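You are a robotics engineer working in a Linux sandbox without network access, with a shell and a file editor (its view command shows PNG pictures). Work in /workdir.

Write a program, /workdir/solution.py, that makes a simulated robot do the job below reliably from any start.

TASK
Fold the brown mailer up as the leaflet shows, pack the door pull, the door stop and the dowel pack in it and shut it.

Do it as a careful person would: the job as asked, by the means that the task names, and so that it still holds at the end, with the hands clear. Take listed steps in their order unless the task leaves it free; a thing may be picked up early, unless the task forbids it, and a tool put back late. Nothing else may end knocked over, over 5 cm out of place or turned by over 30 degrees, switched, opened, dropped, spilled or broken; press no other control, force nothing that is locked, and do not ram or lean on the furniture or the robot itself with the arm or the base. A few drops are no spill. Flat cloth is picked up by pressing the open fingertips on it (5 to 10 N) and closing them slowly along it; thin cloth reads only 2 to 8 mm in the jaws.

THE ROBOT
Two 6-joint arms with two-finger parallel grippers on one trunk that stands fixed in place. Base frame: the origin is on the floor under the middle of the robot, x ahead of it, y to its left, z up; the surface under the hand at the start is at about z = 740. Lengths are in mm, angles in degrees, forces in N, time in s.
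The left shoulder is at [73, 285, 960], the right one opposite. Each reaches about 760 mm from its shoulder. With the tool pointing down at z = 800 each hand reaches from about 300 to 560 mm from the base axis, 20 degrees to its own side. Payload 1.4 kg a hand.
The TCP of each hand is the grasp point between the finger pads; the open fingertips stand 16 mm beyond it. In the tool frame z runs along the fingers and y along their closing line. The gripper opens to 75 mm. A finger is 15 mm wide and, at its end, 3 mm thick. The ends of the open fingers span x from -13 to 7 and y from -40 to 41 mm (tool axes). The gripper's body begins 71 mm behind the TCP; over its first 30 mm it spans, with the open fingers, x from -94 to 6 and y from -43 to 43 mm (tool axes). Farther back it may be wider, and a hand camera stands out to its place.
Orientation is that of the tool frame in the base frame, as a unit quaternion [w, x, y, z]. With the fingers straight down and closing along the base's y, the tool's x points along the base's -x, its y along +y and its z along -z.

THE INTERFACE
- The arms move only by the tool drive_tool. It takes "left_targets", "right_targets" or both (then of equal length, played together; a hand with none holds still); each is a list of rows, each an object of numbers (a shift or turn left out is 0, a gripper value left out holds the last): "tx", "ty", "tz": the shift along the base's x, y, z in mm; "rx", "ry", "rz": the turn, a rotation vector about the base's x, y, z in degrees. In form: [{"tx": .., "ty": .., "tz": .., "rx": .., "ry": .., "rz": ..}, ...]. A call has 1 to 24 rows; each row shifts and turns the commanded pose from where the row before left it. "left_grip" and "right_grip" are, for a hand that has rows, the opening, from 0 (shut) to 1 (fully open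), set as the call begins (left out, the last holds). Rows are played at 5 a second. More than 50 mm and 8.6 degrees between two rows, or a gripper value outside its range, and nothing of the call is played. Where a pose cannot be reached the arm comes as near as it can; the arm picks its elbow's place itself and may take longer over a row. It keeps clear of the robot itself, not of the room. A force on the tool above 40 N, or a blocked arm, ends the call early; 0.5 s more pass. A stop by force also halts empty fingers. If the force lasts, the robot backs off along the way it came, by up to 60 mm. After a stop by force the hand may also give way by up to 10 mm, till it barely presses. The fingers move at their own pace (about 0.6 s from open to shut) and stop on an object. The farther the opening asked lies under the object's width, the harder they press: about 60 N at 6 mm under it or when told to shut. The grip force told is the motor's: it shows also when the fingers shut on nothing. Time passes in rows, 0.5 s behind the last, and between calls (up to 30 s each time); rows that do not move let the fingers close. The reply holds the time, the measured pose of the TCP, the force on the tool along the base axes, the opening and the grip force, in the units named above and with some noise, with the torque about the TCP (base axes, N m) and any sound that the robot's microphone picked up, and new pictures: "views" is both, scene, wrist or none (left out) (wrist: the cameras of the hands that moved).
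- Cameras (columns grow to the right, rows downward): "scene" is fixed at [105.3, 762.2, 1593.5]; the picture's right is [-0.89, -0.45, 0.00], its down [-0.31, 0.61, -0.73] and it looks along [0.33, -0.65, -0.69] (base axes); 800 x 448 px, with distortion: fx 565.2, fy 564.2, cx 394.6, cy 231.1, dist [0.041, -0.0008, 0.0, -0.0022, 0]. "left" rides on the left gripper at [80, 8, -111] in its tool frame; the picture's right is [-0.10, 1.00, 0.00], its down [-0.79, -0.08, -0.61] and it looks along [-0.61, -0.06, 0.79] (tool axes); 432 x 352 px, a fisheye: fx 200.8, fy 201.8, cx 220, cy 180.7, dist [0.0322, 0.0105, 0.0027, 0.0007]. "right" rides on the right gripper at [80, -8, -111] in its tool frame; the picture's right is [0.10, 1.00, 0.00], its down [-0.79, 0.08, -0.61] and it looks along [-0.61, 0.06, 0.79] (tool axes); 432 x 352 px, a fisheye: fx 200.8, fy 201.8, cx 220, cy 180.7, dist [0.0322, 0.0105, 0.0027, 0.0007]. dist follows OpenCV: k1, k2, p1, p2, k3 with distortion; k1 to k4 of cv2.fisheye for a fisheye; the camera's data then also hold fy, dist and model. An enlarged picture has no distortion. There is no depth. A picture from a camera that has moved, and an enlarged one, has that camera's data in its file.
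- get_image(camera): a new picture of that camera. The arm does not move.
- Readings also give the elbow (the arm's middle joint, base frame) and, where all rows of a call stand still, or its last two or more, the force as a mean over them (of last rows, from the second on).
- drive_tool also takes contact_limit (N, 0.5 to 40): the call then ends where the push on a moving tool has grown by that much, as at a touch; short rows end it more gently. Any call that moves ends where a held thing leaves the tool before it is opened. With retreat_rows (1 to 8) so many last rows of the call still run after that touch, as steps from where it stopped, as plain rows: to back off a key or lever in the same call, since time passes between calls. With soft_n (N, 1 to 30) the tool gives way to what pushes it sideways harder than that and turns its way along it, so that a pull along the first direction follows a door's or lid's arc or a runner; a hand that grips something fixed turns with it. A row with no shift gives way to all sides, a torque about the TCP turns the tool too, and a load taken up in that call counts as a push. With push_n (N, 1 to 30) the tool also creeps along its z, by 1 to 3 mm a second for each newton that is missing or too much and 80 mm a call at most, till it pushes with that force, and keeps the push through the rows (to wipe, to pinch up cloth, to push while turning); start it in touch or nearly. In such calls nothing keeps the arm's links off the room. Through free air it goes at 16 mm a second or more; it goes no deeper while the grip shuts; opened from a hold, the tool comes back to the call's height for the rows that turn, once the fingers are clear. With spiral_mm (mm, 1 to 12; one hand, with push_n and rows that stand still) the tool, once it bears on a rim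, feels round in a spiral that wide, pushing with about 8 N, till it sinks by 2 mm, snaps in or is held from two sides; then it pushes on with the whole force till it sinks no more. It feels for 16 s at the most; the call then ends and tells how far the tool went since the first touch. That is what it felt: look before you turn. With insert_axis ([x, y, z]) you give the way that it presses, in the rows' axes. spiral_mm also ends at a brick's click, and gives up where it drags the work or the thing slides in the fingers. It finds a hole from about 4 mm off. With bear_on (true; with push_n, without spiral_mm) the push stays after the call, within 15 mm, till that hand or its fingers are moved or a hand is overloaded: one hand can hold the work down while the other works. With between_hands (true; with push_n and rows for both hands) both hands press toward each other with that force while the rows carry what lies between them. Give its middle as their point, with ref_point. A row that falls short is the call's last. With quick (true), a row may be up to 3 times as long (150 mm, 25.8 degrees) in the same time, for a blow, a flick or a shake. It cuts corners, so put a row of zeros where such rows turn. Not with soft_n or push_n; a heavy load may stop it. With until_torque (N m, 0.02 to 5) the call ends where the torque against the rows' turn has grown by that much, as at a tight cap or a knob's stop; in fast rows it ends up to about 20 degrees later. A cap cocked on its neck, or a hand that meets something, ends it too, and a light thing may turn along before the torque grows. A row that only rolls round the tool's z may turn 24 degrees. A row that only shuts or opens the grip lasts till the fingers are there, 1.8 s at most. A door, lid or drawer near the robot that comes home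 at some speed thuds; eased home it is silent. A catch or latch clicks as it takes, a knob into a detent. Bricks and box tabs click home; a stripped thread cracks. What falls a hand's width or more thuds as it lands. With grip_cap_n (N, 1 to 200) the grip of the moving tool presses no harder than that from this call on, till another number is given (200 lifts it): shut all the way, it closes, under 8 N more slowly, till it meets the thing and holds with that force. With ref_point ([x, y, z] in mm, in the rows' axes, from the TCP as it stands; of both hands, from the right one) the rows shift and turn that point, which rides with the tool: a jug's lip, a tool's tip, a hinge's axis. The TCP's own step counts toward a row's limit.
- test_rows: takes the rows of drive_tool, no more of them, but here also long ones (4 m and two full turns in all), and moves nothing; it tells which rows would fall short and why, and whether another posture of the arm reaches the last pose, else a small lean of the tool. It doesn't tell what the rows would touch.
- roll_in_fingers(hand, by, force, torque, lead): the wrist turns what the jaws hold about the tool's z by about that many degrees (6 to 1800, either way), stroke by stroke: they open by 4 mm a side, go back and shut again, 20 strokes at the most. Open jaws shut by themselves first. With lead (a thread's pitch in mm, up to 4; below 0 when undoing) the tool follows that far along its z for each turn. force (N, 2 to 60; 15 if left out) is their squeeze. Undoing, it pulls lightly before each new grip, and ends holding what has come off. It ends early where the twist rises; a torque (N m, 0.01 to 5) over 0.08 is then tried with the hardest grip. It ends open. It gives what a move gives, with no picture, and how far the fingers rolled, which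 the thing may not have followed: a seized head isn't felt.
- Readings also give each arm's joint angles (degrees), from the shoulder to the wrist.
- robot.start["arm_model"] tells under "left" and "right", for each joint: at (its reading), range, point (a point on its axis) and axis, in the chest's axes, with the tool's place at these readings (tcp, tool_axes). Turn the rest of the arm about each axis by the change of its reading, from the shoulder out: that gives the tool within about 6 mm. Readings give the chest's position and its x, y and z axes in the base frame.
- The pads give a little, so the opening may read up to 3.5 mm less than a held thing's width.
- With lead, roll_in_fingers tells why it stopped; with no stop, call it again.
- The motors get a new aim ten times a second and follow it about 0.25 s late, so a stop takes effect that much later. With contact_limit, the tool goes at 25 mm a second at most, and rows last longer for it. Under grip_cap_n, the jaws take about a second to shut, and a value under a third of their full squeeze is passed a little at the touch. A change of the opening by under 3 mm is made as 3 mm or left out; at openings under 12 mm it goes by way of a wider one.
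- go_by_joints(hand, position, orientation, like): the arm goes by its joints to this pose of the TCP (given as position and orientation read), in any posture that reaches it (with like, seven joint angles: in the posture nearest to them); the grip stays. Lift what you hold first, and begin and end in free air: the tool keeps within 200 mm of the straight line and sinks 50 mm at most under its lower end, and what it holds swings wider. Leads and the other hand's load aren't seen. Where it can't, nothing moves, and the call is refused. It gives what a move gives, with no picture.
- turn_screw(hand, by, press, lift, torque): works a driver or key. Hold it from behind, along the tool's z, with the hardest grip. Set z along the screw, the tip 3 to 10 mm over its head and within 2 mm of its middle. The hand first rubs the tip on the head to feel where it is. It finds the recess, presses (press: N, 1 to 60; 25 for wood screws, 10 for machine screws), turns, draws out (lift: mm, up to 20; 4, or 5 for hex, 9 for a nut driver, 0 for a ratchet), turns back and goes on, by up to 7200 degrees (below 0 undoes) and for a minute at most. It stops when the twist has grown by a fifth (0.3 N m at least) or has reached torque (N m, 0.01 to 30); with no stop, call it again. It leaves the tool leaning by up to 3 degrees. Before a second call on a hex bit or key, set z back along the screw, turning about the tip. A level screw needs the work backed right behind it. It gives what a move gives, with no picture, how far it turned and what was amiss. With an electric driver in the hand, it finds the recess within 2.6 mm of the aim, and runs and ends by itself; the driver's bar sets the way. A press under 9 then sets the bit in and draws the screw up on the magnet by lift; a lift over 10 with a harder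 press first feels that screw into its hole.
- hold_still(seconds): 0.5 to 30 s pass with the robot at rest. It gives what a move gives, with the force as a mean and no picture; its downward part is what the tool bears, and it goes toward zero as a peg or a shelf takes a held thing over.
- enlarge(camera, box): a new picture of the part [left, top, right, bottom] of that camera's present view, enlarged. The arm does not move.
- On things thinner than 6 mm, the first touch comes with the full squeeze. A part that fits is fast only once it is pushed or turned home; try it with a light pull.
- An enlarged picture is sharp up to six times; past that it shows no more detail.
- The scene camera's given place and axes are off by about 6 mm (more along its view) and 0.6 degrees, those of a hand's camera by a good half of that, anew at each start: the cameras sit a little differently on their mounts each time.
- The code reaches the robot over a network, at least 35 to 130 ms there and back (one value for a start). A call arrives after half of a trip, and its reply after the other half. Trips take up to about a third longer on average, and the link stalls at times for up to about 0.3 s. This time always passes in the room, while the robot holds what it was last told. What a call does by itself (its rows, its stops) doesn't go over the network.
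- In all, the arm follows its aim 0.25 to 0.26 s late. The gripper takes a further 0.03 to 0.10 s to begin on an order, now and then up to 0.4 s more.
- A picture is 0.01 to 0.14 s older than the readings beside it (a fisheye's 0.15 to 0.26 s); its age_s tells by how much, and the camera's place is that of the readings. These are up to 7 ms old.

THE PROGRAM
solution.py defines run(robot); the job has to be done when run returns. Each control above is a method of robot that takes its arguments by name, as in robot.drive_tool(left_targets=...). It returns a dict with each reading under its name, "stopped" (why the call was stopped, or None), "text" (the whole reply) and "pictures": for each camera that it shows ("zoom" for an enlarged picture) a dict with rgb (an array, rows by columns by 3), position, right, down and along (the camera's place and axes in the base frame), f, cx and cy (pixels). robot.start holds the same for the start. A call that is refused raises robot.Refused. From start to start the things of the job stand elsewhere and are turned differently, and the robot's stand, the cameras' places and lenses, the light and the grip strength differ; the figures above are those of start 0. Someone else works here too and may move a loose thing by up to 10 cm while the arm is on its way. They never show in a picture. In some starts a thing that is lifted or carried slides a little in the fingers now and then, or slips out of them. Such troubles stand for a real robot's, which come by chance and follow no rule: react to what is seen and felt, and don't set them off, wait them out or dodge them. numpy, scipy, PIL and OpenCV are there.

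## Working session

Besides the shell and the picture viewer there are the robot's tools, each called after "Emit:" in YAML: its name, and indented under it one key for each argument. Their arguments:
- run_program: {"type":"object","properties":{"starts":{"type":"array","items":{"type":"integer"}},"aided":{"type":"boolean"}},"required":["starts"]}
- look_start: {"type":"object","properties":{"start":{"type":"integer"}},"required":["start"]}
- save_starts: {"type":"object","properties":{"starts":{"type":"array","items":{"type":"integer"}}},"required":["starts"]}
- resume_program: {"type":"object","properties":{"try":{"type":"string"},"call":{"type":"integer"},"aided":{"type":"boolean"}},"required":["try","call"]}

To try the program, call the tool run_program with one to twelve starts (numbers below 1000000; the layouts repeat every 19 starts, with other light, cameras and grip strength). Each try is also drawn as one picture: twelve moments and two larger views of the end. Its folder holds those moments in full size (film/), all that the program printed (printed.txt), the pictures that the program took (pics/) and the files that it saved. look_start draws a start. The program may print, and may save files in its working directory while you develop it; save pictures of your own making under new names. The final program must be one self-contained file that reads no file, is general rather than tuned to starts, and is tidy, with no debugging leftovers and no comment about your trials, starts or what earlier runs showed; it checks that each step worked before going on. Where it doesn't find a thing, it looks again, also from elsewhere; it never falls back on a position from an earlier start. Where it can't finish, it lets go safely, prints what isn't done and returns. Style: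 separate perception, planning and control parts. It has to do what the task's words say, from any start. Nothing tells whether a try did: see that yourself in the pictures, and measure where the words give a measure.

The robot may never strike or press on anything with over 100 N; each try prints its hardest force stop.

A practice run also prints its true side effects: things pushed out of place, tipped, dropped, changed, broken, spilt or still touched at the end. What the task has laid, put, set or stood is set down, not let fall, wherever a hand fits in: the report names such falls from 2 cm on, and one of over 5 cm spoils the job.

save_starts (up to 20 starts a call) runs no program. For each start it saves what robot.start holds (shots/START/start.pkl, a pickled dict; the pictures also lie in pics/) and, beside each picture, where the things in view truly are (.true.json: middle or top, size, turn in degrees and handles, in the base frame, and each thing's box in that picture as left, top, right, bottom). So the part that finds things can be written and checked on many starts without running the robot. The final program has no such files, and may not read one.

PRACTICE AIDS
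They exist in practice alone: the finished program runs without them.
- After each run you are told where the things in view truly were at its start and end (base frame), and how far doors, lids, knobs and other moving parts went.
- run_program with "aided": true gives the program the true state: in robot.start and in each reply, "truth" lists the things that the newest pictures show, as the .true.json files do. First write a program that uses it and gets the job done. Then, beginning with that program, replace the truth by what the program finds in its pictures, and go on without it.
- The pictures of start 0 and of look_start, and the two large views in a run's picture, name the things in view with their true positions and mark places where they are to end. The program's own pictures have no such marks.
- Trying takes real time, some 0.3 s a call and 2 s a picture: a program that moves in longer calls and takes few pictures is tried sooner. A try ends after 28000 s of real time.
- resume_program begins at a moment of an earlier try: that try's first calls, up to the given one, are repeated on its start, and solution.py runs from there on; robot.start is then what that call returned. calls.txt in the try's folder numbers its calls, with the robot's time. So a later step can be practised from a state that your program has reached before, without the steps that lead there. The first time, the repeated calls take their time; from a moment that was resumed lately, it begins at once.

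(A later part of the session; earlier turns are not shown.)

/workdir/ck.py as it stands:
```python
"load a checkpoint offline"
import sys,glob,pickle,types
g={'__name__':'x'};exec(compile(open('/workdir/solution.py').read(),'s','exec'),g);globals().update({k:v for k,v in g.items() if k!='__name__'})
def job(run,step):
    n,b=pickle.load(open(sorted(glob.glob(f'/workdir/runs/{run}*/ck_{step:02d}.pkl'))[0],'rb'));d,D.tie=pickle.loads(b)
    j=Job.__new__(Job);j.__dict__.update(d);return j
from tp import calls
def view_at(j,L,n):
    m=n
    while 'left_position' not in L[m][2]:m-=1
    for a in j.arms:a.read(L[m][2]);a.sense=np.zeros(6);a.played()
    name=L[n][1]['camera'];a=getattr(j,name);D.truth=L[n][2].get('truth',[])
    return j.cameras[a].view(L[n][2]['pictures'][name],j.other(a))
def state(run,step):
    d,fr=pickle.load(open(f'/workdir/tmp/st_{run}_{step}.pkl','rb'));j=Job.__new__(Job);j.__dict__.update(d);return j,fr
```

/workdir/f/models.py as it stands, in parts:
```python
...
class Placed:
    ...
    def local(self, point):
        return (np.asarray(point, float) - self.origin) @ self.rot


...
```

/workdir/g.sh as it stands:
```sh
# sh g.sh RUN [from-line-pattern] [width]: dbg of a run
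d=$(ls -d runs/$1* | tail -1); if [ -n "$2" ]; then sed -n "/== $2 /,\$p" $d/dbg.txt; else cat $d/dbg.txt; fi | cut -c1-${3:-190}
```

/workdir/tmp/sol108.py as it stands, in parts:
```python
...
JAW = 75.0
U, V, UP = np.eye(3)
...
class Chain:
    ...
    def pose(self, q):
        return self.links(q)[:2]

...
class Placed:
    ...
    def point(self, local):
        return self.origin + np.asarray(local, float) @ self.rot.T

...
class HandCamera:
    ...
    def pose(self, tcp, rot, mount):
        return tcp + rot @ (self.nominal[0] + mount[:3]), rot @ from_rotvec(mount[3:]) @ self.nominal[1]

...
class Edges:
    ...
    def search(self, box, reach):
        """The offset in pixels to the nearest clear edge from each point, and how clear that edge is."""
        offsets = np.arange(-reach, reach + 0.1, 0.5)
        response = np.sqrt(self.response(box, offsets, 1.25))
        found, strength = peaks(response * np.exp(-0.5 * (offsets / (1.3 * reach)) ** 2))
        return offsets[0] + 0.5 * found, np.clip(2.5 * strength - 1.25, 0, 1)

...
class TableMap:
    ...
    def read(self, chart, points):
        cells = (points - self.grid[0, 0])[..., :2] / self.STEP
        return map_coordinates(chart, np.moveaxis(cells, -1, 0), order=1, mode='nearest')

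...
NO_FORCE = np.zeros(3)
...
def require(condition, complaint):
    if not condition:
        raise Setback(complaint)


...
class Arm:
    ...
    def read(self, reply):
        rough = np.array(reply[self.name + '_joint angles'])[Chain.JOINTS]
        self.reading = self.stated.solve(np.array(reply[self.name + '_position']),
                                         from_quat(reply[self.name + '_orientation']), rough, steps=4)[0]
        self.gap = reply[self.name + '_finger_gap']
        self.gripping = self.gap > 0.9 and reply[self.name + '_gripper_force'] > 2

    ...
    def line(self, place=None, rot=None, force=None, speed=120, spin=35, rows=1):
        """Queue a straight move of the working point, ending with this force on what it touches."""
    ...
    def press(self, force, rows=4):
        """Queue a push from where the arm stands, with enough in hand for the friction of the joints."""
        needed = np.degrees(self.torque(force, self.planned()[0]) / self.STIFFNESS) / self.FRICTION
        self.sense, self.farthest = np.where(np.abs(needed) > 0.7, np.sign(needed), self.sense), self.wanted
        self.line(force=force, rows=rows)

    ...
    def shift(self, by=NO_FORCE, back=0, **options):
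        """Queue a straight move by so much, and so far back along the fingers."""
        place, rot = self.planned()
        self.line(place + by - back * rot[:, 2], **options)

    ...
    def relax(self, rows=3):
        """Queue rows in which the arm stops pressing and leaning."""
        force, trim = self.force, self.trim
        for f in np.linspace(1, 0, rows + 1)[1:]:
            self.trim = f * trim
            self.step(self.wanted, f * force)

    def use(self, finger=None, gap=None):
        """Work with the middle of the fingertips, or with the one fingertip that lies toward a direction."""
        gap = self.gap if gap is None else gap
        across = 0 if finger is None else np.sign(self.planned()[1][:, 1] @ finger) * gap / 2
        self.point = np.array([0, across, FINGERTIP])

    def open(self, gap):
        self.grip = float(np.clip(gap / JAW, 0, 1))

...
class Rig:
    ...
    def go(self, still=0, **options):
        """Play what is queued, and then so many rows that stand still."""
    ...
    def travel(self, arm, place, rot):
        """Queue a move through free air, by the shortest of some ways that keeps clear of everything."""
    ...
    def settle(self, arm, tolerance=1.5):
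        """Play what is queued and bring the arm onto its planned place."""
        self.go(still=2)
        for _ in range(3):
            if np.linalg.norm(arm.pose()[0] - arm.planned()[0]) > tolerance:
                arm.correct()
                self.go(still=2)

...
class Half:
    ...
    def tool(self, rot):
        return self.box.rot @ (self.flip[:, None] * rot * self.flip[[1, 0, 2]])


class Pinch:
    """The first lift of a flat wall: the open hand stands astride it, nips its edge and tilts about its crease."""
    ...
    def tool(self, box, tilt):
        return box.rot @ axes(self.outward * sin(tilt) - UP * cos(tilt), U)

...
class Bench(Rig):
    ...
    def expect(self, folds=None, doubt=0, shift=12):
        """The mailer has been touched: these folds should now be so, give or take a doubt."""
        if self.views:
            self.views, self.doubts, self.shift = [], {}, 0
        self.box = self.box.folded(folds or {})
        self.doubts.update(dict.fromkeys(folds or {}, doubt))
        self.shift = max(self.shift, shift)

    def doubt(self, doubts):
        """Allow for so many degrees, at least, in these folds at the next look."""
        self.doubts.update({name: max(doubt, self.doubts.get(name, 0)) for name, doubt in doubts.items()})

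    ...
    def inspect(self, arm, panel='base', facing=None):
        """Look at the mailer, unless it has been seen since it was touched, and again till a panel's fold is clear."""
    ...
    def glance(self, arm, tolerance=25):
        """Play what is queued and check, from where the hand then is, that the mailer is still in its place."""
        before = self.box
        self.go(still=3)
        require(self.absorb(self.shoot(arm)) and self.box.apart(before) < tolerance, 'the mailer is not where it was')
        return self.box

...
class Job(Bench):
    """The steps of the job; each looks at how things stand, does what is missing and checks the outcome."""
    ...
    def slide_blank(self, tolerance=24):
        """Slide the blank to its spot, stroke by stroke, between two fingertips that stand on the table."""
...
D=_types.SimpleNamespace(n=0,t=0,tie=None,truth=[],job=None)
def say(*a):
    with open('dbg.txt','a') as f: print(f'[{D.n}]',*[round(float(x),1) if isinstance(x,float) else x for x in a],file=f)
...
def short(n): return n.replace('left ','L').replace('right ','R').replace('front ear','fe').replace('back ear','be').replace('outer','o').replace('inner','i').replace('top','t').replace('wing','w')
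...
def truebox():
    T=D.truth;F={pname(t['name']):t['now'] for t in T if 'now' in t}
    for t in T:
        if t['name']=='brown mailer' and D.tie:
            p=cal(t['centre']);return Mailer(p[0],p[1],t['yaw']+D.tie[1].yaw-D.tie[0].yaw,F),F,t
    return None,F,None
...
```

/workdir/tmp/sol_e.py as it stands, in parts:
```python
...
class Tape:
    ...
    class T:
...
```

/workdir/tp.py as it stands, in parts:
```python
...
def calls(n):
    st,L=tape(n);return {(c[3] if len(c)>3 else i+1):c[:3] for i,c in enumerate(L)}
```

```bash
cd /workdir; sh g.sh 108_start38 7 170 | grep -v "true d" | head -30;  sh g.sh 108_start51 7 170 | grep -v "true d" | head -24
```

```text
[149] == 7 lift the back wall  t=319 cpu=17
[151] see front/129 back/429 q 0.99 411 -37 -131 d [0.3 0.7] 0.2 front=32(32)
[163] see back/149 base+back/38 q 0.99 413 -35 -131 d [-2.2  3.1] -0.4 front=29(32)
[163] SETBACK the back wall did not stay lifted ['lift_wall:2511']
[163]  l tip [-266.9 -456.5  222. ] err [3.2 0.5 2. ] [ 0.4 -0.3  0.2] gap 0.3
[163]  r tip [ 39.6  36.8 204.6] err [ 1.3 -1.6  0.5] [-0.1 -0.2  0.3] gap 75.1
[164]  TRUE 410 -35 -131.1 tilt 0 front=32
[169] see front/25 Rfe/13 Lfe/3 back/168 base+back/101 q 0.99 413 -34 -131 d [-2.2  2.1] -0.4 front=28(32)
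[171] see front/130 Rfe/37 Lfe/4 back/419 base+back/306 q 0.98 410 -35 -131 d [-0.1  1. ] -0.3 front=31(32)
[182] see back/151 base+back/40 q 0.99 412 -33 -132 d [-1.7  3.5] 0.1 front=29(31)
[182] SETBACK the back wall did not stay lifted ['lift_wall:2511']
[182]  l tip [-261.  -456.9  222.1] err [3.7 0.3 2.1] [ 0.4 -0.3  0.2] gap 0.3
[182]  r tip [ 38.8  36.4 203.8] err [ 0.7 -3.  -0.3] [-0.3  0.1  0.2] gap 74.8
[183]  TRUE 409 -32 -132.1 tilt 0 front=31
[188] see front/27 Rfe/11 Lfe/5 back/163 base+back/66 q 0.99 412 -32 -132 d [-1.6  2.6] 0.1 front=27(31)
[190] see front/130 Rfe/30 Lfe/5 back/413 base+back/306 q 0.98 409 -33 -132 d [0.5 1. ] 0.2 front=30(31)
[204] see back/154 base+back/41 q 0.99 412 -29 -133 d [-2.7  3.9] -0.5 front=29(31)
[204] SETBACK the back wall did not stay lifted ['lift_wall:2511']
[204]  l tip [-253.6 -456.6  222.4] err [4.1 0.4 2.4] [ 0.6 -0.3  0.2] gap 0.3
[204]  r tip [ 39.6  38.4 204.4] err [ 0.3 -2.1  0.3] [-0.4  0.1  0.1] gap 74.8
[205]  TRUE 407 -28 -132.1 tilt 0 front=31
[210] see front/26 Rfe/15 Lfe/5 back/170 base+back/63 q 0.99 410 -29 -133 d [-2.1  2.7] -0.5 front=28(31)
[212] see front/127 Rfe/31 Lfe/4 back/419 base+back/297 q 0.98 408 -30 -133 d [-0.   1.9] -0.4 front=30(31)
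[224] see back/155 base+back/44 q 0.99 411 -28 -133 d [-1.7  3. ] -0.6 front=29(31)
[224] SETBACK the back wall did not stay lifted ['lift_wall:2511']
[224]  l tip [-252.1 -456.   222.6] err [4.5 0.6 2.6] [ 0.6 -0.3  0.2] gap 0.3
[224]  r tip [ 39.9  36.  203.7] err [ 1.2 -2.9 -0.4] [-0.3  0.2  0.2] gap 74.5
[225]  TRUE 408 -28 -132.1 tilt 0 front=31
[230] see front/28 Rfe/12 Lfe/5 back/170 base+back/68 q 0.99 411 -28 -133 d [-1.6  2.1] -0.5 front=28(31)
[232] see front/125 Rfe/33 Lfe/5 back/415 base+back/302 q 0.98 409 -29 -132 d [0.5 1.1] -0.4 front=30(31)
[122] == 7 lift the back wall  t=275 cpu=12
[124] see front/161 back/456 q 0.98 399 -50 -131 d [-1.4  0.1] 0.5 front=38(38)
[137] see back/139 base+back/38 q 0.99 402 -50 -131 d [-3.3  1.9] 0.4 front=34(38)
[137] SETBACK the back wall did not stay lifted ['lift_wall:2511']
[137]  l tip [-289.4 -458.1  221.3] err [ 3.1 -2.   1.3] [ 0.3 -0.1  0. ] gap 21.1
[137]  r tip [ 38.   35.2 203.7] err [ 1.  -1.2 -0.3] [-0.3 -0.3  0. ] gap 74.9
[138]  TRUE 398 -51 -131.5 tilt 0 front=38
[143] see front/35 Rfe/19 Lfe/4 back/147 base+back/105 q 0.98 402 -51 -131 d [-3.4  2.6] 0.5 front=35(38)
[145] see front/118 Rfe/35 Lfe/5 back/423 base+back/307 q 0.98 400 -51 -131 d [-1.5  0.6] 0.5 front=36(38)
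[159] see back/138 base+back/34 q 0.99 402 -50 -131 d [-2.8  2.6] 0.7 front=35(38)
[159] SETBACK the back wall did not stay lifted ['lift_wall:2511']
[159]  l tip [-290.7 -457.   221.9] err [ 3.5 -2.1  1.9] [ 0.3 -0.1 -0.1] gap 21.1
[159]  r tip [ 38.3  35.6 203.3] err [ 1.1 -1.  -0.8] [-0.3 -0.2 -0.1] gap 74.6
[160]  TRUE 398 -50 -131.5 tilt 0 front=38
[165] see front/32 Rfe/8 Lfe/3 back/149 base+back/131 q 0.99 402 -50 -131 d [-2.5  2.3] 0.7 front=35(38)
[167] see front/115 Rfe/28 Lfe/4 back/425 base+back/317 q 0.98 399 -50 -131 d [-0.7  0.4] 0.7 front=36(38)
[180] see back/141 base+back/36 q 0.99 402 -50 -131 d [-2.7  2. ] 0.6 front=34(38)
[180] SETBACK the back wall did not stay lifted ['lift_wall:2511']
[180]  l tip [-290.5 -456.3  222.3] err [ 3.6 -2.   2.3] [ 0.5 -0.1 -0.1] gap 21.1
[180]  r tip [ 37.6  35.6 203.3] err [ 0.6 -0.9 -0.8] [-0.2 -0.1 -0.2] gap 74.9
[181]  TRUE 398 -50 -131.5 tilt 0 front=38
[186] see front/35 Rfe/10 Lfe/4 back/146 base+back/129 q 0.98 402 -50 -131 d [-3.   2.2] 0.7 front=35(38)
[188] see front/116 Rfe/34 Lfe/6 back/418 base+back/317 q 0.99 399 -50 -131 d [-1.2  0.3] 0.7 front=37(38)
[200] see back/139 base+back/35 q 0.99 402 -49 -131 d [-3.3  2.3] 0.7 front=34(38)
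```

```bash
cd /workdir; cat > u10.py <<'E'
import sys,re,glob,numpy as np
from ck import *
d=sys.argv[1];L=calls(d);j=job(d,7);a=j.right;T=None;cnt=0
txt=open(glob.glob(f'runs/{d}*')[0]+'/dbg.txt').read();lo=int(re.search(r'\[(\d+)\] == 7',txt).group(1))
for n in range(lo,lo+70):
    name,k,r=L[n]
    if isinstance(r,str):continue
    if r.get('pictures'):
        D.truth=r.get('truth',[]);b,F,t=truebox()
        if b:T=b
    if name=='drive_tool' and k.get('grip_cap_n') in(14,20):
        for m in range(n-3,n+5):
            r=L[m][2]
            if L[m][0]!='drive_tool':continue
            a.read(r);a.use();p,R=a.pose(a.reading);y=R[:,1]*np.sign(R[:,1]@(T.rot[:,1]+UP));g=a.gap/2*y
            print(m,len(L[m][1]['right_targets']),'o',T.local(p+g),'i',T.local(p-g),'gap',a.gap,'gf',r['right_gripper_force'],'F',(np.array(r['right_wrist_force'])@T.rot).round(),'M',(np.array(r['right_wrist_torque'])@T.rot).round(2),'x',(R[:,0]@T.rot).round(3),r['stopped'] or '')
        cnt+=1;print()
        if cnt>=int(sys.argv[2]):break
E
python3 u10.py 108_start51 1; python3 u10.py 108_start38 1; python3 u10.py 108_start36 2; python3 u10.py 108_start48 1; sed -n '/^def mailer_panels/,/^def /p' f/models.py
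```

```text
128 6 o [123.2 136.5  -3. ] i [123.5  62.4   8.4] gap 74.9 gf 0.0 F [-1.  1.  5.] M [ 0.1  0.  -0. ] x [1. 0. 0.] 
129 4 o [123.  131.2  -2.2] i [123.5  57.2   9.1] gap 74.9 gf 0.1 F [-1.  4.  2.] M [ 0.2  0.1 -0. ] x [1. 0. 0.] 
130 8 o [124.  135.   -4.8] i [126.   60.4  -2. ] gap 74.6 gf 0.1 F [-1. -3. 25.] M [ 0.2  0.1 -0. ] x [1. 0. 0.] 
131 7 o [124.  133.6  -4.7] i [125.9  62.3  -2. ] gap 71.4 gf 16.6 F [-1. -1. 25.] M [-0.6  0.  -0. ] x [1. 0. 0.] 
132 24 o [123.9  85.5  42.6] i [124.4  59.6   1. ] gap 49.0 gf 0.1 F [ 1.  3. 20.] M [-0.   0.   0.1] x [1. 0. 0.] 
133 8 o [123.9  85.4  42.7] i [124.4  59.7   1. ] gap 49.0 gf 0.0 F [ 1.  2. 18.] M [0. 0. 0.] x [1. 0. 0.] 
134 3 o [122.9  94.2  64.9] i [124.   59.4   0.8] gap 73.0 gf 0.1 F [ 2.  3. 21.] M [-0.   0.   0.1] x [1. 0. 0.] 
135 13 o [120.7 133.8 123.5] i [120.1  60.4 108.8] gap 74.9 gf 0.0 F [ 4. -0. -1.] M [ 0.  0. -0.] x [ 1. -0. -0.] 

154 6 o [126.  139.6  -1.8] i [125.9  66.    9.4] gap 74.5 gf 0.0 F [-1. -0.  6.] M [0.1 0.  0. ] x [ 1. -0.  0.] 
155 4 o [124.4 129.9  -0.3] i [125.1  55.9  10.7] gap 74.8 gf 1.0 F [-3.  5.  2.] M [0.1 0.  0. ] x [1. 0. 0.] 
156 8 o [125.9 133.5  -4.6] i [127.6  59.3  -2.1] gap 74.2 gf 0.0 F [-2. -3. 24.] M [ 0.2  0.1 -0.1] x [1. 0. 0.] 
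157 7 o [125.8 132.7  -4.6] i [127.6  62.   -2.2] gap 70.8 gf 16.5 F [ 1. -1. 24.] M [-0.6 -0.1 -0.1] x [1. 0. 0.] 
158 24 o [123.7  86.5  44.6] i [123.3  60.3   1.8] gap 50.2 gf 0.0 F [ 2.  4. 18.] M [-0. -0.  0.] x [ 1. -0. -0.] 
159 8 o [123.7  86.5  44.6] i [123.3  60.3   1.8] gap 50.2 gf 0.0 F [ 2.  5. 18.] M [ 0.  -0.   0.1] x [ 1. -0. -0.] 
160 3 o [122.9  95.   65.9] i [122.6  60.1   1.3] gap 73.4 gf 0.0 F [ 1.  4. 21.] M [ 0. -0.  0.] x [ 1. -0. -0.] 
161 13 o [122.9 132.3 125.5] i [121.6  58.7 110.7] gap 75.1 gf 0.1 F [ 4. -1.  0.] M [ 0.   0.1 -0. ] x [ 1. -0. -0.] 

174 6 o [122.3 136.3  -2.3] i [123.3  62.7   9.8] gap 74.6 gf 0.1 F [2. 0. 7.] M [ 0.2  0.  -0. ] x [1. 0. 0.] 
175 4 o [122.5 131.4  -0.9] i [123.5  57.5  11.2] gap 74.9 gf 1.5 F [-2.  5.  3.] M [ 0.2 -0.1  0.1] x [ 1.  0. -0.] 
176 8 o [123.9 135.5  -4.5] i [126.4  61.4  -1.6] gap 74.2 gf 0.1 F [ 1. -3. 25.] M [ 0.2  0.1 -0. ] x [1. 0. 0.] 
177 7 o [123.8 134.8  -4.4] i [126.3  62.6  -1.7] gap 72.3 gf 16.7 F [ 1. -2. 24.] M [-0.5  0.  -0. ] x [1. 0. 0.] 
178 24 o [123.2  87.5  43.8] i [123.5  61.4   0.7] gap 50.4 gf 0.1 F [ 2.  2. 19.] M [-0.  -0.1  0.1] x [ 1.  0. -0.] 
179 8 o [123.3  87.4  43.8] i [123.5  61.3   0.7] gap 50.4 gf 0.0 F [ 3.  3. 19.] M [ 0.  -0.1  0.1] x [ 1.  0. -0.] 
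180 3 o [122.6  96.1  64.7] i [123.1  61.3   0.2] gap 73.3 gf 0.1 F [ 1.  3. 20.] M [ 0.  -0.1  0. ] x [1. 0. 0.] 
181 13 o [120.  137.9 126.8] i [119.3  64.7 110.6] gap 75.0 gf 0.0 F [ 1. -1.  1.] M [ 0.   0.1 -0. ] x [ 1. -0. -0.] 

196 6 o [125.5 139.7  -2. ] i [125.9  65.7   9.8] gap 74.9 gf 0.2 F [-1.  0.  6.] M [0.2 0.1 0. ] x [1. 0. 0.] 
197 4 o [123.7 135.   -1. ] i [124.6  60.9  10.2] gap 75.0 gf 0.1 F [-2.  5.  3.] M [ 0.1 -0.   0. ] x [1. 0. 0.] 
198 8 o [125.1 139.2  -4.6] i [127.1  64.6  -1.7] gap 74.7 gf 0.1 F [-1. -3. 25.] M [ 0.  0. -0.] x [1. 0. 0.] 
199 7 o [124.9 136.4  -4.6] i [127.   67.2  -1.7] gap 69.3 gf 16.5 F [ 0. -1. 25.] M [-0.5  0.1 -0. ] x [1. 0. 0.] 
200 24 o [123.9  96.8  56.7] i [124.7  64.   -0. ] gap 65.5 gf 16.2 F [ 3.  3. 23.] M [-0.3  0.   0. ] x [1. 0. 0.] 
201 8 o [123.9  96.8  56.8] i [124.7  64.1  -0. ] gap 65.5 gf 15.4 F [ 3.  3. 23.] M [-0.3 -0.   0. ] x [1. 0. 0.] 
202 3 o [123.2  98.6  63.9] i [124.3  63.7   0. ] gap 72.8 gf 0.1 F [ 2.  2. 22.] M [-0. -0. -0.] x [1. 0. 0.] 
203 13 o [119.2 140.5 125.2] i [118.3  67.8 109. ] gap 74.5 gf 0.1 F [ 2. -0.  1.] M [ 0.  0. -0.] x [ 1. -0. -0.] 

186 6 o [123.5 137.8  -0.6] i [124.6  63.9  10.6] gap 74.8 gf 0.2 F [ 1. -0.  7.] M [ 0.2  0.  -0. ] x [1. 0. 0.] 
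187 4 o [124.2 135.7   0.3] i [125.3  61.3  10.8] gap 75.2 gf 0.1 F [-0.  4.  4.] M [ 0.2 -0.   0. ] x [1. 0. 0.] 
188 8 o [124.8 140.3  -2.4] i [127.   66.    0.2] gap 74.4 gf 0.0 F [-0. -5. 27.] M [0.4 0.2 0.1] x [1. 0. 0.] 
189 7 o [124.8 139.1  -2.3] i [127.   68.    0.1] gap 71.2 gf 16.4 F [ 0. -2. 28.] M [-0.3  0.1 -0. ] x [1. 0. 0.] 
190 24 o [123.4  99.1  57.7] i [124.4  67.2   0.9] gap 65.2 gf 16.6 F [ 2.  5. 22.] M [-0.2  0.   0.1] x [1. 0. 0.] 
191 8 o [123.3  99.   57.7] i [124.4  67.1   0.9] gap 65.2 gf 16.2 F [ 1.  6. 20.] M [-0.2 -0.   0.1] x [1. 0. 0.] 
192 3 o [123.3 101.4  65.3] i [124.5  66.9   0.7] gap 73.2 gf 0.0 F [ 3.  6. 21.] M [0. 0. 0.] x [1. 0. 0.] 
193 13 o [123.4 136.1 120.2] i [123.3  62.2 106.3] gap 75.2 gf 0.1 F [ 3. -2.  0.] M [ 0.   0.1 -0.1] x [ 1. -0.  0.] 

def mailer_panels():
    """Outline, hinge and parent of each panel, in the plane of the flat blank: u across, v toward the lid."""
    panels = {}

    def add(name, parent, pivot, axis, outline):
        panels[name] = dict(parent=parent, pivot=np.array([*pivot, 0.0]), axis=np.array([*axis, 0.0]),
                            outline=np.array(outline, float))

    def both(half):
        return half + [(-u, v) for u, v in half[::-1]]

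    add('base', None, (0, 64), (-1, 0), both([(108.3, -64), (108.3, 64)]))
    add('front', 'base', (0, -64), (-1, 0),
        both([(0.1, -126), (6, -127.5), (10, -132), (11, -136.5), (105.3, -136.5), (105.3, -64)]))
    add('back', 'base', (0, 64), (1, 0), both([(105.3, 64), (105.3, 137)]))
    add('lid', 'back', (0, 137), (1, 0), both([(97.3, 137), (97.3, 261.4)]))
    add('tuck', 'lid', (0, 261.4), (1, 0),
        both([(93, 261.4), (93, 306), (91.3, 314.4), (86.6, 321.6), (79.4, 326.3), (71, 328)]))
    flaps = [
        ('front ear', 'front', 105,
         [(105, -135), (140, -132.5), (165, -119.3), (165, -71), (161, -67.3), (105, -67.3)]),
        ('back ear', 'back', 105, [(105, 67.3), (161, 67.3), (165, 71), (165, 119.3), (140, 132.5), (105, 135)]),
        ('outer', 'base', 108.3, [(108.3, -65.2), (181.3, -65.2), (181.3, 65.2), (108.3, 65.2)]),
        ('top', 'outer', 181.3, [(181.3, -61.3), (188.1, -61.2), (188.1, 61.2), (181.3, 61.3)]),
        ('inner', 'top', 188.1, [(188.1, -61.2), (259.7, -58.2), (259.7, 58.2), (188.1, 61.2)]),
        ('wing', 'lid', 97.1, [(97.1, 139), (107, 140), (118, 144), (129, 151), (141, 162), (152, 175.5),
                               (162, 191), (162, 231), (97.1, 254)])]
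    for side, s in (('right', 1), ('left', -1)):
        for name, parent, u, outline in flaps:
            parent = parent if parent in panels else f'{side} {parent}'
            add(f'{side} {name}', parent, (s * u, 0), (0, -s), [(s * a, b) for a, b in outline][::s])
    return panels


def inside(outline, points):
```

```bash
cd /workdir; sed -n '/^class Arm/,/^class Rig/p' f/control.py | sed -n '1,190p'; cat mk.py | head -40
```

```text
class Arm:
    """Turns wanted fingertip poses and forces into joint aims that allow for soft joints, friction and play."""
    STIFFNESS = np.array([80, 80, 80, 10, 10, 10.0])
    FRICTION = np.array([0.35, 1.25, 0.88, 0.7, 0.82, 0.52])
    PLAY = np.array([0.19, 0.06, 0.05, 0.08, 0.1, 0.0])

    def __init__(self, name, start):
        self.name = name
        self.side = 1 if name == 'left' else -1
        self.stated = self.chain = Chain(start['arm_model'][name])
        self.base = self.stated.points[0] * [1, 1, 0] + TABLE * UP
        self.bias = np.array([0, 0, -0.25, 0, 0, 0])
        self.point = np.array([0, 0, FINGERTIP])
        self.cargo = np.zeros((0, 4))
        self.grip = None
        self.adrift = False
        self.read(start)
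        self.restart()

    def read(self, reply):
        rough = np.array(reply[self.name + '_joint angles'])[Chain.JOINTS]
        self.reading = self.stated.solve(np.array(reply[self.name + '_position']),
                                         from_quat(reply[self.name + '_orientation']), rough, steps=4)[0]
        self.gap = reply[self.name + '_finger_gap']
        self.gripping = self.gap > 0.9 and reply[self.name + '_gripper_force'] > 2

    def restart(self):
        """Plan on from where the arm stands."""
        self.aim = self.wanted = self.farthest = self.reading
        self.sense, self.trim = np.zeros(6), np.zeros(6)
        self.force = NO_FORCE
        self.queue = []
        self.played()

    def played(self):
        self.last_played = self.wanted, self.farthest, self.sense, self.trim, self.force

    def cancel(self):
        """Forget the rows that have not been played."""
        self.wanted, self.farthest, self.sense, self.trim, self.force = self.last_played
        self.queue, self.grip = [], None

    @property
    def q(self):
        """The joint angles, which trail their motors by the play."""
        return self.reading - self.PLAY * self.last_played[2]

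    def pose(self, q=None):
        """Place of the working point, and the tool axes."""
        tcp, rot = self.chain.pose(self.q if q is None else q)
        return tcp + rot @ self.point, rot

    def planned(self):
        return self.pose(self.wanted)

    def solve(self, place, rot, q):
        return self.chain.solve(place - rot @ self.point, rot, q)

    def posture(self, place, rot):
        """Joint readings for a pose, wherever the arm stands now, and by how much they miss it."""
        azimuth = heading(place - self.base)
        likely, best = -to_rotvec(leaning(azimuth).T @ rot)[2], None
        for roll in sorted((0, -80, 80), key=lambda roll: abs(roll - likely))[:2]:
            found = self.solve(place, rot, np.array([azimuth, 50, 60, 40, 90, roll]))
            best = found if best is None or found[1] < best[1] else best
            if best[1] < 0.1:
                break
        return best

    def margin(self, q):
        """Degrees left to the nearest joint limit."""
        return np.abs(q[:, None] - self.chain.range).min()

    def allows(self, q):
        """Whether a posture is within the joints' ranges and keeps the hand away from the trunk."""
        return np.array_equal(q, np.clip(q, *self.chain.range.T)) and self.pose(q)[0][0] > 200

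    def spheres(self, q, gap=None, chain=None):
        """Centres and radii of spheres that cover the arm from the elbow on, with what it carries."""
        tcp, rot, points, directions = (chain or self.chain).links(q)
        gap = max(self.gap, (self.grip or 0) * JAW) if gap is None else gap
        hand = np.r_[hand_spheres(round(gap)), self.cargo]
        wrist = np.array([(points[3] + points[4]) / 2, points[4], points[4]]) + np.outer((-20, -32, 33), directions[4])
        links = np.r_[np.linspace(points[2], points[3], 9), wrist]
        return np.r_[tcp + hand[:, :3] @ rot.T, links], np.r_[hand[:, 3], [36] * 8, 47, 38, 39, 37]

    def room(self, q, things, beside=None, beyond=0, gap=None):
        """Least distance of the arm, from so far behind the fingertips on, to things, table, shelf and other arm."""
        points, sizes = self.spheres(q, gap)
        counted = np.linalg.norm(points - self.pose(q)[0], axis=1) >= beyond
        points, sizes = points[counted], sizes[counted]
        room = (np.min([things.query(points)[0], points[:, 2] - TABLE, shelf_distance(points)], 0) - sizes).min()
        return room if beside is None else min(room, spacing((points, sizes), beside).min() - 20)

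    def step(self, q, force):
        moved = q - self.farthest
        self.sense = np.where((moved * self.sense <= 0) & (np.abs(moved) > 0.15), np.sign(moved), self.sense)
        self.farthest = np.where(moved * self.sense > 0, q, self.farthest)
        self.wanted, self.force = q, force
        self.send(self.FRICTION * self.sense)

    def torque(self, force, at):
        """What the joints must give for a force at some point."""
        _, _, points, directions = self.chain.links(self.wanted)
        return np.cross(directions, at - points) @ force / 1000

    def send(self, lead, counter=NO_FORCE, at=NO_FORCE):
        torque = self.torque(self.force, self.planned()[0]) + self.torque(counter, at)
        aim = self.wanted + self.bias + self.trim + lead + self.PLAY * self.sense + np.degrees(torque / self.STIFFNESS)
        self.queue.append(np.clip(aim, self.chain.range[:, 0] + 0.3, self.chain.range[:, 1] - 0.3))

    def brace(self, counter=NO_FORCE, at=NO_FORCE):
        """Queue a row in which the arm stands firm in its friction and answers a force at some point."""
        self.send(0, counter, at)

    def line(self, place=None, rot=None, force=None, speed=120, spin=35, rows=1):
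        """Queue a straight move of the working point, ending with this force on what it touches."""
        p0, r0 = self.planned()
        f0 = self.force
        shift = np.zeros(3) if place is None else place - p0
        swing = np.zeros(3) if rot is None else to_rotvec(rot @ r0.T)
        force = f0 if force is None else np.asarray(force, float)
        rows = int(max(rows, np.ceil(5 * max(np.linalg.norm(shift) / speed, np.linalg.norm(swing) / spin) - 0.02)))
        for f in np.arange(1, rows + 1) / rows:
            q, miss = self.solve(p0 + f * shift, from_rotvec(f * swing) @ r0, self.wanted)
            require(miss < 15, f'the {self.name} arm cannot reach there')
            self.step(q, f0 + f * (force - f0))

    def press(self, force, rows=4):
        """Queue a push from where the arm stands, with enough in hand for the friction of the joints."""
        needed = np.degrees(self.torque(force, self.planned()[0]) / self.STIFFNESS) / self.FRICTION
        self.sense, self.farthest = np.where(np.abs(needed) > 0.7, np.sign(needed), self.sense), self.wanted
        self.line(force=force, rows=rows)

    def row(self, place, rot=None, force=None):
        """Queue a move that takes a single row, to keep in step with the other arm."""
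        self.line(place, rot, force, speed=np.inf, spin=np.inf)

    def shift(self, by=NO_FORCE, back=0, **options):
        """Queue a straight move by so much, and so far back along the fingers."""
        place, rot = self.planned()
        self.line(place + by - back * rot[:, 2], **options)

    def route(self, stations):
        """Postures, a row apart, of an eased move by the joints through some postures."""
        stations = np.array([self.wanted, *stations])
        poses = [self.pose(q) for q in stations]
        rows = [0.01 + max(np.abs(qb - qa).max() / 6, np.linalg.norm(b[0] - a[0]) / 32,
                           np.linalg.norm(to_rotvec(b[1] @ a[1].T)) / 6)
                for qa, qb, a, b in zip(stations, stations[1:], poses, poses[1:])]
        marks, count = np.r_[0, np.cumsum(rows)], 3 + int(sum(rows))
        at = marks[-1] * (1 - cos(180 * np.arange(1, count + 1) / count)) / 2
        return np.stack([np.interp(at, marks, joint) for joint in stations.T], 1)

    def correct(self):
        """Queue a nudge that takes out what is left of the error at the end of a free move."""
        error = self.wanted - self.q
        sense = np.where(np.abs(error) > 0.1, np.sign(error), self.sense)
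        nudge = np.where(np.abs(error) > 0.1, error + 0.8 * (self.FRICTION + self.PLAY) * (sense - self.sense), 0)
        self.queue.append(self.aim + nudge)
        self.sense, self.farthest = sense, self.wanted

    def stiffen(self):
        """Lean against whatever load has pushed the arm off its plan."""
        self.trim = np.clip(self.trim + 0.8 * (self.wanted - self.q), -9, 9)

    def relax(self, rows=3):
        """Queue rows in which the arm stops pressing and leaning."""
        force, trim = self.force, self.trim
        for f in np.linspace(1, 0, rows + 1)[1:]:
            self.trim = f * trim
            self.step(self.wanted, f * force)

    def use(self, finger=None, gap=None):
        """Work with the middle of the fingertips, or with the one fingertip that lies toward a direction."""
        gap = self.gap if gap is None else gap
        across = 0 if finger is None else np.sign(self.planned()[1][:, 1] @ finger) * gap / 2
        self.point = np.array([0, across, FINGERTIP])

    def open(self, gap):
        self.grip = float(np.clip(gap / JAW, 0, 1))

    @property
    def home(self):
        """Where the arm waits: high, on its own side and out of the other's way."""
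        return np.array([250, 470 * self.side, 960.0]), leaning(35 * self.side)


class Rig:
"build: python3 mk.py [final] [RUN:STEP] [until=N] [extra.py]"
import sys,re,glob,pickle
args=sys.argv[1:]
out=''
for f in 'geometry models perception control planning bench job'.split():
    t=open(f'f/{f}.py').read()
    t=re.sub(r'^from \w+ import \*\n+','',t,flags=re.M)
    out+=t.rstrip('\n')+'\n\n\n'
out=out.rstrip('\n')+'\n'
if 'final' not in args:
    res=None;until=99;extra=''
    for a in args:
        if ':' in a:
            r,s=a.split(':');d=glob.glob(f'/workdir/runs/{r}*')[0];res=f'{d}/ck_{int(s):02d}.pkl'
            print('resume',d.split('/')[-1],'call',pickle.load(open(res,'rb'))[0])
        elif a.startswith('until='): until=int(a[6:])
        elif a.endswith('.py'): extra+=open(a).read()
    out+=f'RESUME={res!r}\nUNTIL={until}\n'+open('devf.py').read()+extra
open('solution.py','w').write(out)
compile(out,'solution.py','exec')
```

```bash
cd /workdir; cat devf.py | cut -c1-200 | head -120; head -3 runs/108_start51/calls.txt; sed -n '/^class Rig/,$p' f/control.py | sed -n '1,110p'
```

```text
import pickle as _pk, sys as _sys, types as _types, traceback as _tb, time as _time
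np.set_printoptions(precision=1,suppress=True,linewidth=200)
_m=_types.ModuleType('sol');_sys.modules['sol']=_m
for _k,_v in list(globals().items()):
    if isinstance(_v,(type,_types.FunctionType)) and getattr(_v,'__module__',None)==Job.__module__ and _v is not Job:
        _v.__module__='sol';setattr(_m,_k,_v)
Job.__module__='sol';_m.Job=Job
D=_types.SimpleNamespace(n=0,t=0,tie=None,truth=[],job=None)
def say(*a):
    with open('dbg.txt','a') as f: print(f'[{D.n}]',*[round(float(x),1) if isinstance(x,float) else x for x in a],file=f)
def pname(n): return n.replace('brown mailer ','').replace(' wall top',' top').replace(' wall','').replace('lid wing','wing').replace('tuck flap','tuck')
def short(n): return n.replace('left ','L').replace('right ','R').replace('front ear','fe').replace('back ear','be').replace('outer','o').replace('inner','i').replace('top','t').replace('wing','w')
class Tape:
    def __init__(s,robot):
        s.r=robot;s.Refused=robot.Refused;s.f=open('tape.pkl','wb');s.start=robot.start;_pk.dump(s.start,s.f)
    def __getattr__(s,name):
        def call(**k):
            try:r=dict(getattr(s.r,name)(**k))
            except s.Refused as e:r=str(e)
            D.n+=1;_pk.dump((name,k,r,D.n),s.f);s.f.flush()
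            if isinstance(r,str):
                say('REFUSED',name,r[:200]);raise s.Refused(r)
            D.t=r.get('t',D.t)
            if r.get('pictures'):D.truth=r.get('truth',[])
            if r.get('stopped') or 'short' in r['text']:say('STOP',r.get('stopped'),[l[:200] for l in r['text'].split('\n') if 'short' in l])
            for l in r['text'].split('\n'):
                if 'heard' in l: say('SOUND',l[:150])
            return r
        return call
def cal(p): return D.tie[1].point(D.tie[0].local(p))
def truebox():
    T=D.truth;F={pname(t['name']):t['now'] for t in T if 'now' in t}
    for t in T:
        if t['name']=='brown mailer' and D.tie:
            p=cal(t['centre']);return Mailer(p[0],p[1],t['yaw']+D.tie[1].yaw-D.tie[0].yaw,F),F,t
    return None,F,None
def truth(tag=''):
    b,F,t=truebox()
    say(tag,'TRUE',b and f'{b.x:.0f} {b.y:.0f} {wrap(b.yaw):.1f} tilt {t["tilt"]}',' '.join(f'{short(k)}={v:.0f}' for k,v in sorted(F.items()) if abs(v)>1.5))
def wares():
    b=truebox()[0]
    for t in D.truth:
        if t['name'] in WARES and D.tie:
            p=cal(t['centre']);say('   true',t['name'],p,'yaw',t['yaw'],'tilt',t['tilt'],*(['in box',b.local(p),wrap(t['yaw']+D.tie[1].yaw-D.tie[0].yaw-b.yaw)] if b and np.abs(b.local(p)[:2]).max()<11
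def scene(tag=''):
    D.job.robot.get_image(camera='scene');truth(tag)
def show(a,tag=''):
    p,R=a.pose();p0,R0=a.planned();b=D.job.box;say(tag,a.name[0],'tip',b.local(p),'err',(p-p0)@b.rot,to_rotvec(R@R0.T)@b.rot,'gap',a.gap)
def wrapm(cls,name,after=None,before=None):
    old=getattr(cls,name)
    def new(s,*a,**k):
        x=before and before(s,*a,**k)
        r=old(s,*a,**k)
        after and after(s,r,x,*a,**k)
        return r
    setattr(cls,name,new)
def _tie(s,*a):
    t=[t for t in D.truth if t['name']=='brown mailer']
    if not t and 'truth' in s.robot.start: s.robot.get_image(camera='scene');t=[t for t in D.truth if t['name']=='brown mailer']
    if t: D.tie=Mailer(*t[0]['centre'][:2],t[0]['yaw']),s.box;say('tie',s.box.origin-D.tie[0].origin,wrap(s.box.yaw-D.tie[0].yaw))
wrapm(Job,'calibrate',_tie)
_fit=MailerFit.__init__
def _fit2(s,*a,**k):_fit(s,*a,**k);D.fits.append(s.quality)
MailerFit.__init__=_fit2;D.fits=[]
def _abs0(s,view):
    D.fits=[]
    with open(f'ab_{D.n:04d}.pkl','wb') as f:_pk.dump((s.box,[_lean(v) for v in [*s.views[-2:],view]],{**dict.fromkeys(s.loose(),7),**s.doubts},s.shift,truebox()[:2]),f)
def _lean(v):
    v=copy.copy(v)
    for k in('logs','yellowness','redness','brightness'):v.__dict__.pop(k,None)
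    return v
def _abs(s,ok,x,view):
    b,F,t=truebox();e=s.box
    txt=' '.join(f'{short(k)}={e.folds[k]:.0f}'+(f'({F[k]:.0f})' if k in F else '') for k in PANELS if k not in s.locked and (abs(e.folds[k])>4 or abs(F.get(k,0))>4) or k in F and abs(F[k]-e.folds[k])
    say('see' if ok else 'NOT SEEN',*[f'{short(k)}/{s.lead_of.get(k,-1):.0f}' for k,v in s.doubts.items() if v>=20],'q',' '.join(f'{q:.2f}' for q in D.fits),f'{e.x:.0f} {e.y:.0f} {wrap(e.yaw):.0f}',*(
wrapm(Job,'absorb',_abs,_abs0)
_cand=Job.candidates
def _cand2(s,views,name,near=None):
    r=_cand(s,views,name,near)
    if _sys._getframe(1).f_code.co_name=='take':say('hover:');_ware(s,r[0] if r else None,0)
    return r
Job.candidates=_cand2
def _ware(s,w,x,*a):
    if not w:return say('ware not seen')
    t=[t for t in D.truth if t['name']==w.name]
    say('ware',w.name,f'{w.x:.0f} {w.y:.0f} {wrap(w.yaw):.0f} lie {w.lie}',*(['d',w.local(cal(t[0]['centre']))[:2],wrap(w.yaw-t[0]['yaw']-D.tie[1].yaw+D.tie[0].yaw)] if t and D.tie else []))
wrapm(Job,'close_look',_ware)
def _ins(s,w,x,*a):
    _ware(s,w,x)
    if w:c=s.box.local(w.point(w.corners)).reshape(-1,3);say('  inside: u',c[:,0].min(),c[:,0].max(),'v',c[:,1].min(),c[:,1].max())
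wrapm(Job,'look_inside',_ins)
wrapm(Job,'transfer',before=lambda s,arm,ware,way:say('transfer',arm.name,ware.name,f'cost {way.cost:.0f}',*([f'end {way.end} tilt {way.tilt} lean {way.lean} put {way.put_lean} to {way.goal.x:.0f} {wa
wrapm(Job,'look_round',lambda s,*a:say('spots',' '.join(f'{short(k)}({b.x:.0f},{b.y:.0f},{b.yaw:.0f})' for k,b in s.layout.spots.items()),'table',s.table.low,s.table.high,{k:(round(w.x),round(w.y)) fo
def _rec(s,panels):
    e=_sys.exc_info()[1]
    if e:
        say('SETBACK',e,[f'{f.name}:{f.lineno}' for f in _tb.extract_tb(e.__traceback__)][1:-1]);[show(a) for a in s.arms if s.box];scene();wares()
        D.setbacks+=1
        if D.setbacks>MAXSET: raise SystemExit
def _rel(s,*a,**k):
    if _sys._getframe(2).f_code.co_name=='press_lid':show(s,'lid press')
wrapm(Arm,'relax',before=_rel)
wrapm(Job,'recover',before=_rec);D.setbacks=0;MAXSET=7
_attempt=Job.attempt
def _att(s,step,panels):
    i=D.i;D.i+=1
    if i<D.first:return None
    if i>UNTIL: raise SystemExit
    r,s.robot=s.robot,None
    s.views=[_lean(v) for v in s.views]
    with open(f'ck_{i:02d}.pkl','wb') as f:_pk.dump((D.n,_pk.dumps((s.__dict__,D.tie))),f)
    s.robot=r
    say(f'== {i} {D.names[i]}  t={D.t:.0f} cpu={_time.process_time()-D.cpu:.0f}')
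    out=_attempt(s,step,panels)
    if 'pack' in D.names[i] or 'shut' in D.names[i]: scene();wares()
    say('done',*[f'{a.name[0]}drift' for a in s.arms if a.adrift]) if any(a.adrift for a in s.arms) else 0
    return out
Job.attempt=_att
_init=Job.__init__
def _init2(s,robot):
1 0.1 s get_image
2 0.4 s get_image
3 4.2 s drive_tool
class Rig:
    """Plays the queued moves of both arms."""

    def __init__(self, robot):
        self.robot = robot
        self.left, self.right = self.arms = Arm('left', robot.start), Arm('right', robot.start)
        self.clicks = 0

    def other(self, arm):
        return self.left if arm is self.right else self.right

    def call(self, control, **arguments):
        try:
            reply = getattr(self.robot, control)(**arguments)
        except self.robot.Refused as refusal:
            raise Setback(f'the robot refused: {refusal}')
        if 'left_position' in reply:
            for arm in self.arms:
                arm.read(reply)
        self.clicks += sum(line.count('click') for line in reply['text'].splitlines() if 'heard' in line)
        return reply

    def go(self, still=0, **options):
        """Play what is queued, and then so many rows that stand still."""
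        arms = [arm for arm in self.arms if arm.queue or arm.grip is not None]
        if not arms:
            return self.wait(still / 5) if still else None
        rows = {arm: [] for arm in arms}
        for i in range(max(1, *(len(arm.queue) for arm in arms)) + still):
            steps = {}
            for arm in arms:
                p0, r0 = arm.stated.pose(arm.aim)
                arm.aim = arm.queue[i] if i < len(arm.queue) else arm.aim
                p1, r1 = arm.stated.pose(arm.aim)
                steps[arm] = np.r_[p1 - p0, to_rotvec(r1 @ r0.T)]
            parts = 1 + int(max(max(np.linalg.norm(s[:3]) / 49, np.linalg.norm(s[3:]) / 8.5) for s in steps.values()))
            for arm in arms:
                rows[arm] += [dict(zip(('tx', 'ty', 'tz', 'rx', 'ry', 'rz'), (steps[arm] / parts).tolist()))] * parts
        options.update({arm.name + '_grip': arm.grip for arm in arms if arm.grip is not None})
        for arm in arms:
            arm.queue, arm.grip = [], None
            arm.played()
        try:
            self.play(rows, options)
        except Setback:
            for arm in self.arms:
                arm.restart()
                arm.adrift = True
            raise
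        for arm in arms:
            if arm.adrift and not arm.force.any() and arm.room(arm.wanted, cKDTree(self.obstacles())) > 6:
                self.anchor(arm)

    def play(self, rows, options):
        """Send rows, call by call; where the robot holds a row back a little, go on behind it."""
        held_back = 0
        while any(rows.values()):
            reply = self.call('drive_tool', **{arm.name + '_targets': rows[arm][:24] for arm in rows}, **options)
            shorts = re.findall(r'(left|right) hand out of reach.*?row (\d+).*?short by ([\d.]+)', reply['text'])
            held_back += sum(float(by) for _, _, by in shorts)
            require(not reply['stopped'] and held_back < 30, 'a move was cut short')
            for name, _, _ in shorts:
                getattr(self, name).adrift = True
            done = min((int(row) for _, row, _ in shorts), default=24)
            rows = {arm: rest[done:] for arm, rest in rows.items()}

    def wait(self, seconds):
        self.call('hold_still', seconds=max(0.5, seconds))

    def anchor(self, arm):
        """In free air, tell the robot anew where the arm is to be, since a stop leaves that uncertain."""
        tcp, rot = arm.stated.pose(arm.aim)
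        x, y, z, w = Rotation.from_matrix(rot).as_quat().tolist()
        with suppress(Setback):
            self.call('go_by_joints', hand=arm.name, position=tcp.tolist(), orientation=[w, x, y, z],
                      like=np.insert(arm.aim, 2, 0).tolist())
            arm.adrift = False

    def obstacles(self):
        return np.zeros((1, 3))

    def travel(self, arm, place, rot):
        """Queue a move through free air, by the shortest of some ways that keeps clear of everything."""
        goal, miss = arm.posture(place, rot)
        require(miss < 15, f'the {arm.name} arm cannot reach there')
        things, other = cKDTree(self.obstacles()), self.other(arm)
        beside, start = other.spheres(other.wanted), arm.planned()[0]
        at_start, at_goal = (arm.room(q, things, beside) for q in (arm.wanted, goal))

        def raised(q, height, back):
            p, r = arm.pose(q)
            return arm.solve(p + height * UP - back * r[:, 2], r, q)[0]

        def ways():
            yield []
            home = arm.posture(*arm.home)[0]
            outs, ins = ([raised(q, *escape) for escape in ESCAPES] for q in (arm.wanted, goal))
            yield from sorted(([a, *via, b] for via in ([], [home], [raised(home, 130, 0)]) for a in outs for b in ins),
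                              key=lambda way: np.abs(np.diff([arm.wanted, *way, goal], axis=0)).max(1).sum())
            for bound in (2, 6, 11):
                if least > bound + 2.9:
                    yield from explored(arm.wanted, goal, lambda q: arm.allows(q) and lack(q) < bound)

        def lack(q):
            here = arm.pose(q)[0]
            need = min(30, at_start + 0.2 * np.linalg.norm(here - start), at_goal + 0.2 * np.linalg.norm(here - place))
            return (need - arm.room(q, things, beside)) * 20 / max(need, 12)

        least, best = 14, None
        for way in ways():
```

```bash
cd /workdir; cat > x5.py <<'E'
VAR=[dict(u=124,to=124,pre=75,P=21,N=20,look=1),dict(u=128,to=115,pre=75,P=21,N=20,look=1),dict(u=128,to=115,pre=68,P=21,N=20,look=1),dict(u=124,to=124,pre=68,P=21,N=20,look=1),dict(u=124,to=124,pre=75,P=28,N=20,look=1)]
def lift_wall(self, wall):
    V_=VAR.pop(0);say('VAR',V_)
    arm, least = self.right, 11
    self.slide_blank(50)
    box = self.inspect(arm, wall)
    pinch = Pinch((V_['u'], 133.8), V, 4, 50, V_['N'])
    def log(tag,pic=0):
        if pic: self.robot.enlarge(camera='right',box=[140,115,300,215])
        b,F,t=truebox();b=b or box
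        pt=arm.point;arm.use();p,R=arm.pose();arm.point=pt;g=arm.gap/2*R[:,1]*np.sign(R[:,1]@(b.rot[:,1]+UP))
        say(tag,'o',b.local(p+g),'i',b.local(p-g),'gap',arm.gap,arm.gripping,' '.join(f'{short(k)}={v:.0f}' for k,v in sorted(F.items()) if abs(v)>1 and k!='front') if pic else '')
    arm.use()
    arm.open(JAW)
    self.travel(arm, pinch.pose(box, -9)[0] + 70 * UP, pinch.tool(box, -9))
    box = self.glance(arm)
    edge, out = box.point((*pinch.edge, 0)), box.rot @ pinch.outward
    arm.use(out, JAW)
    arm.line(edge + pinch.slack * out + 10 * UP, pinch.tool(box, -9), speed=70)
    self.settle(arm)
    arm.line(edge + pinch.slack * out - UP, speed=20)
    arm.line(force=-3 * UP, rows=2)
    self.go(still=1)
    arm.line(edge - 3 * out - UP, force=-3 * UP - 3 * out, speed=15)
    if V_['to']!=V_['u']: arm.shift(box.rot@U*(V_['to']-V_['u']),speed=15)
    self.go(still=1);log('edge',V_['look'])
    if V_['pre']!=75:
        arm.open(V_['pre']);arm.use(out,V_['pre']);arm.line(edge - 3 * out - UP+box.rot@U*(V_['to']-V_['u']),rows=2);self.go(still=3);log('pre')
    edge=edge+box.rot@U*(V_['to']-V_['u'])
    crease = edge + out * ((arm.pose()[0] - edge) @ out - V_['pre']) + UP
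    arm.use(-out, V_['pre'])
    arm.line(crease, pinch.tool(box, -5), NO_FORCE, rows=3)
    arm.press(-V_['P'] * UP)
    self.go(still=1);log('press',V_['look'])
    arm.open(pinch.shut)
    self.go(still=6, grip_cap_n=pinch.squeeze);log('squeeze',V_['look'])
    arm.use(-out)
    for a in (2,7,12,18,25,35,60):
        arm.line(crease, pinch.tool(box, a), spin=20)
        self.go();log(f'tilt{a}',V_['look'])
        if arm.gap<56:break
    self.go(still=15)
    arm.open(JAW)
    self.go(still=2)
    arm.relax()
    arm.line(crease + 30 * UP)
    arm.line(crease + 110 * UP, pinch.tool(box, 10), spin=45)
    self.go()
    self.expect({'base': 0, 'back': 0}, 0, 25)
    self.doubt({'back': 35, 'base+back': 35, 'right back ear': 15})
    require(self.inspect(arm, wall).folds[wall] >= least, f'the {wall} wall did not stay lifted')
Job.lift_wall=lift_wall
MAXSET=3
E
python3 mk.py 108_start51:7 until=7 x5.py
```

```text
resume 108_start51 call 122
```

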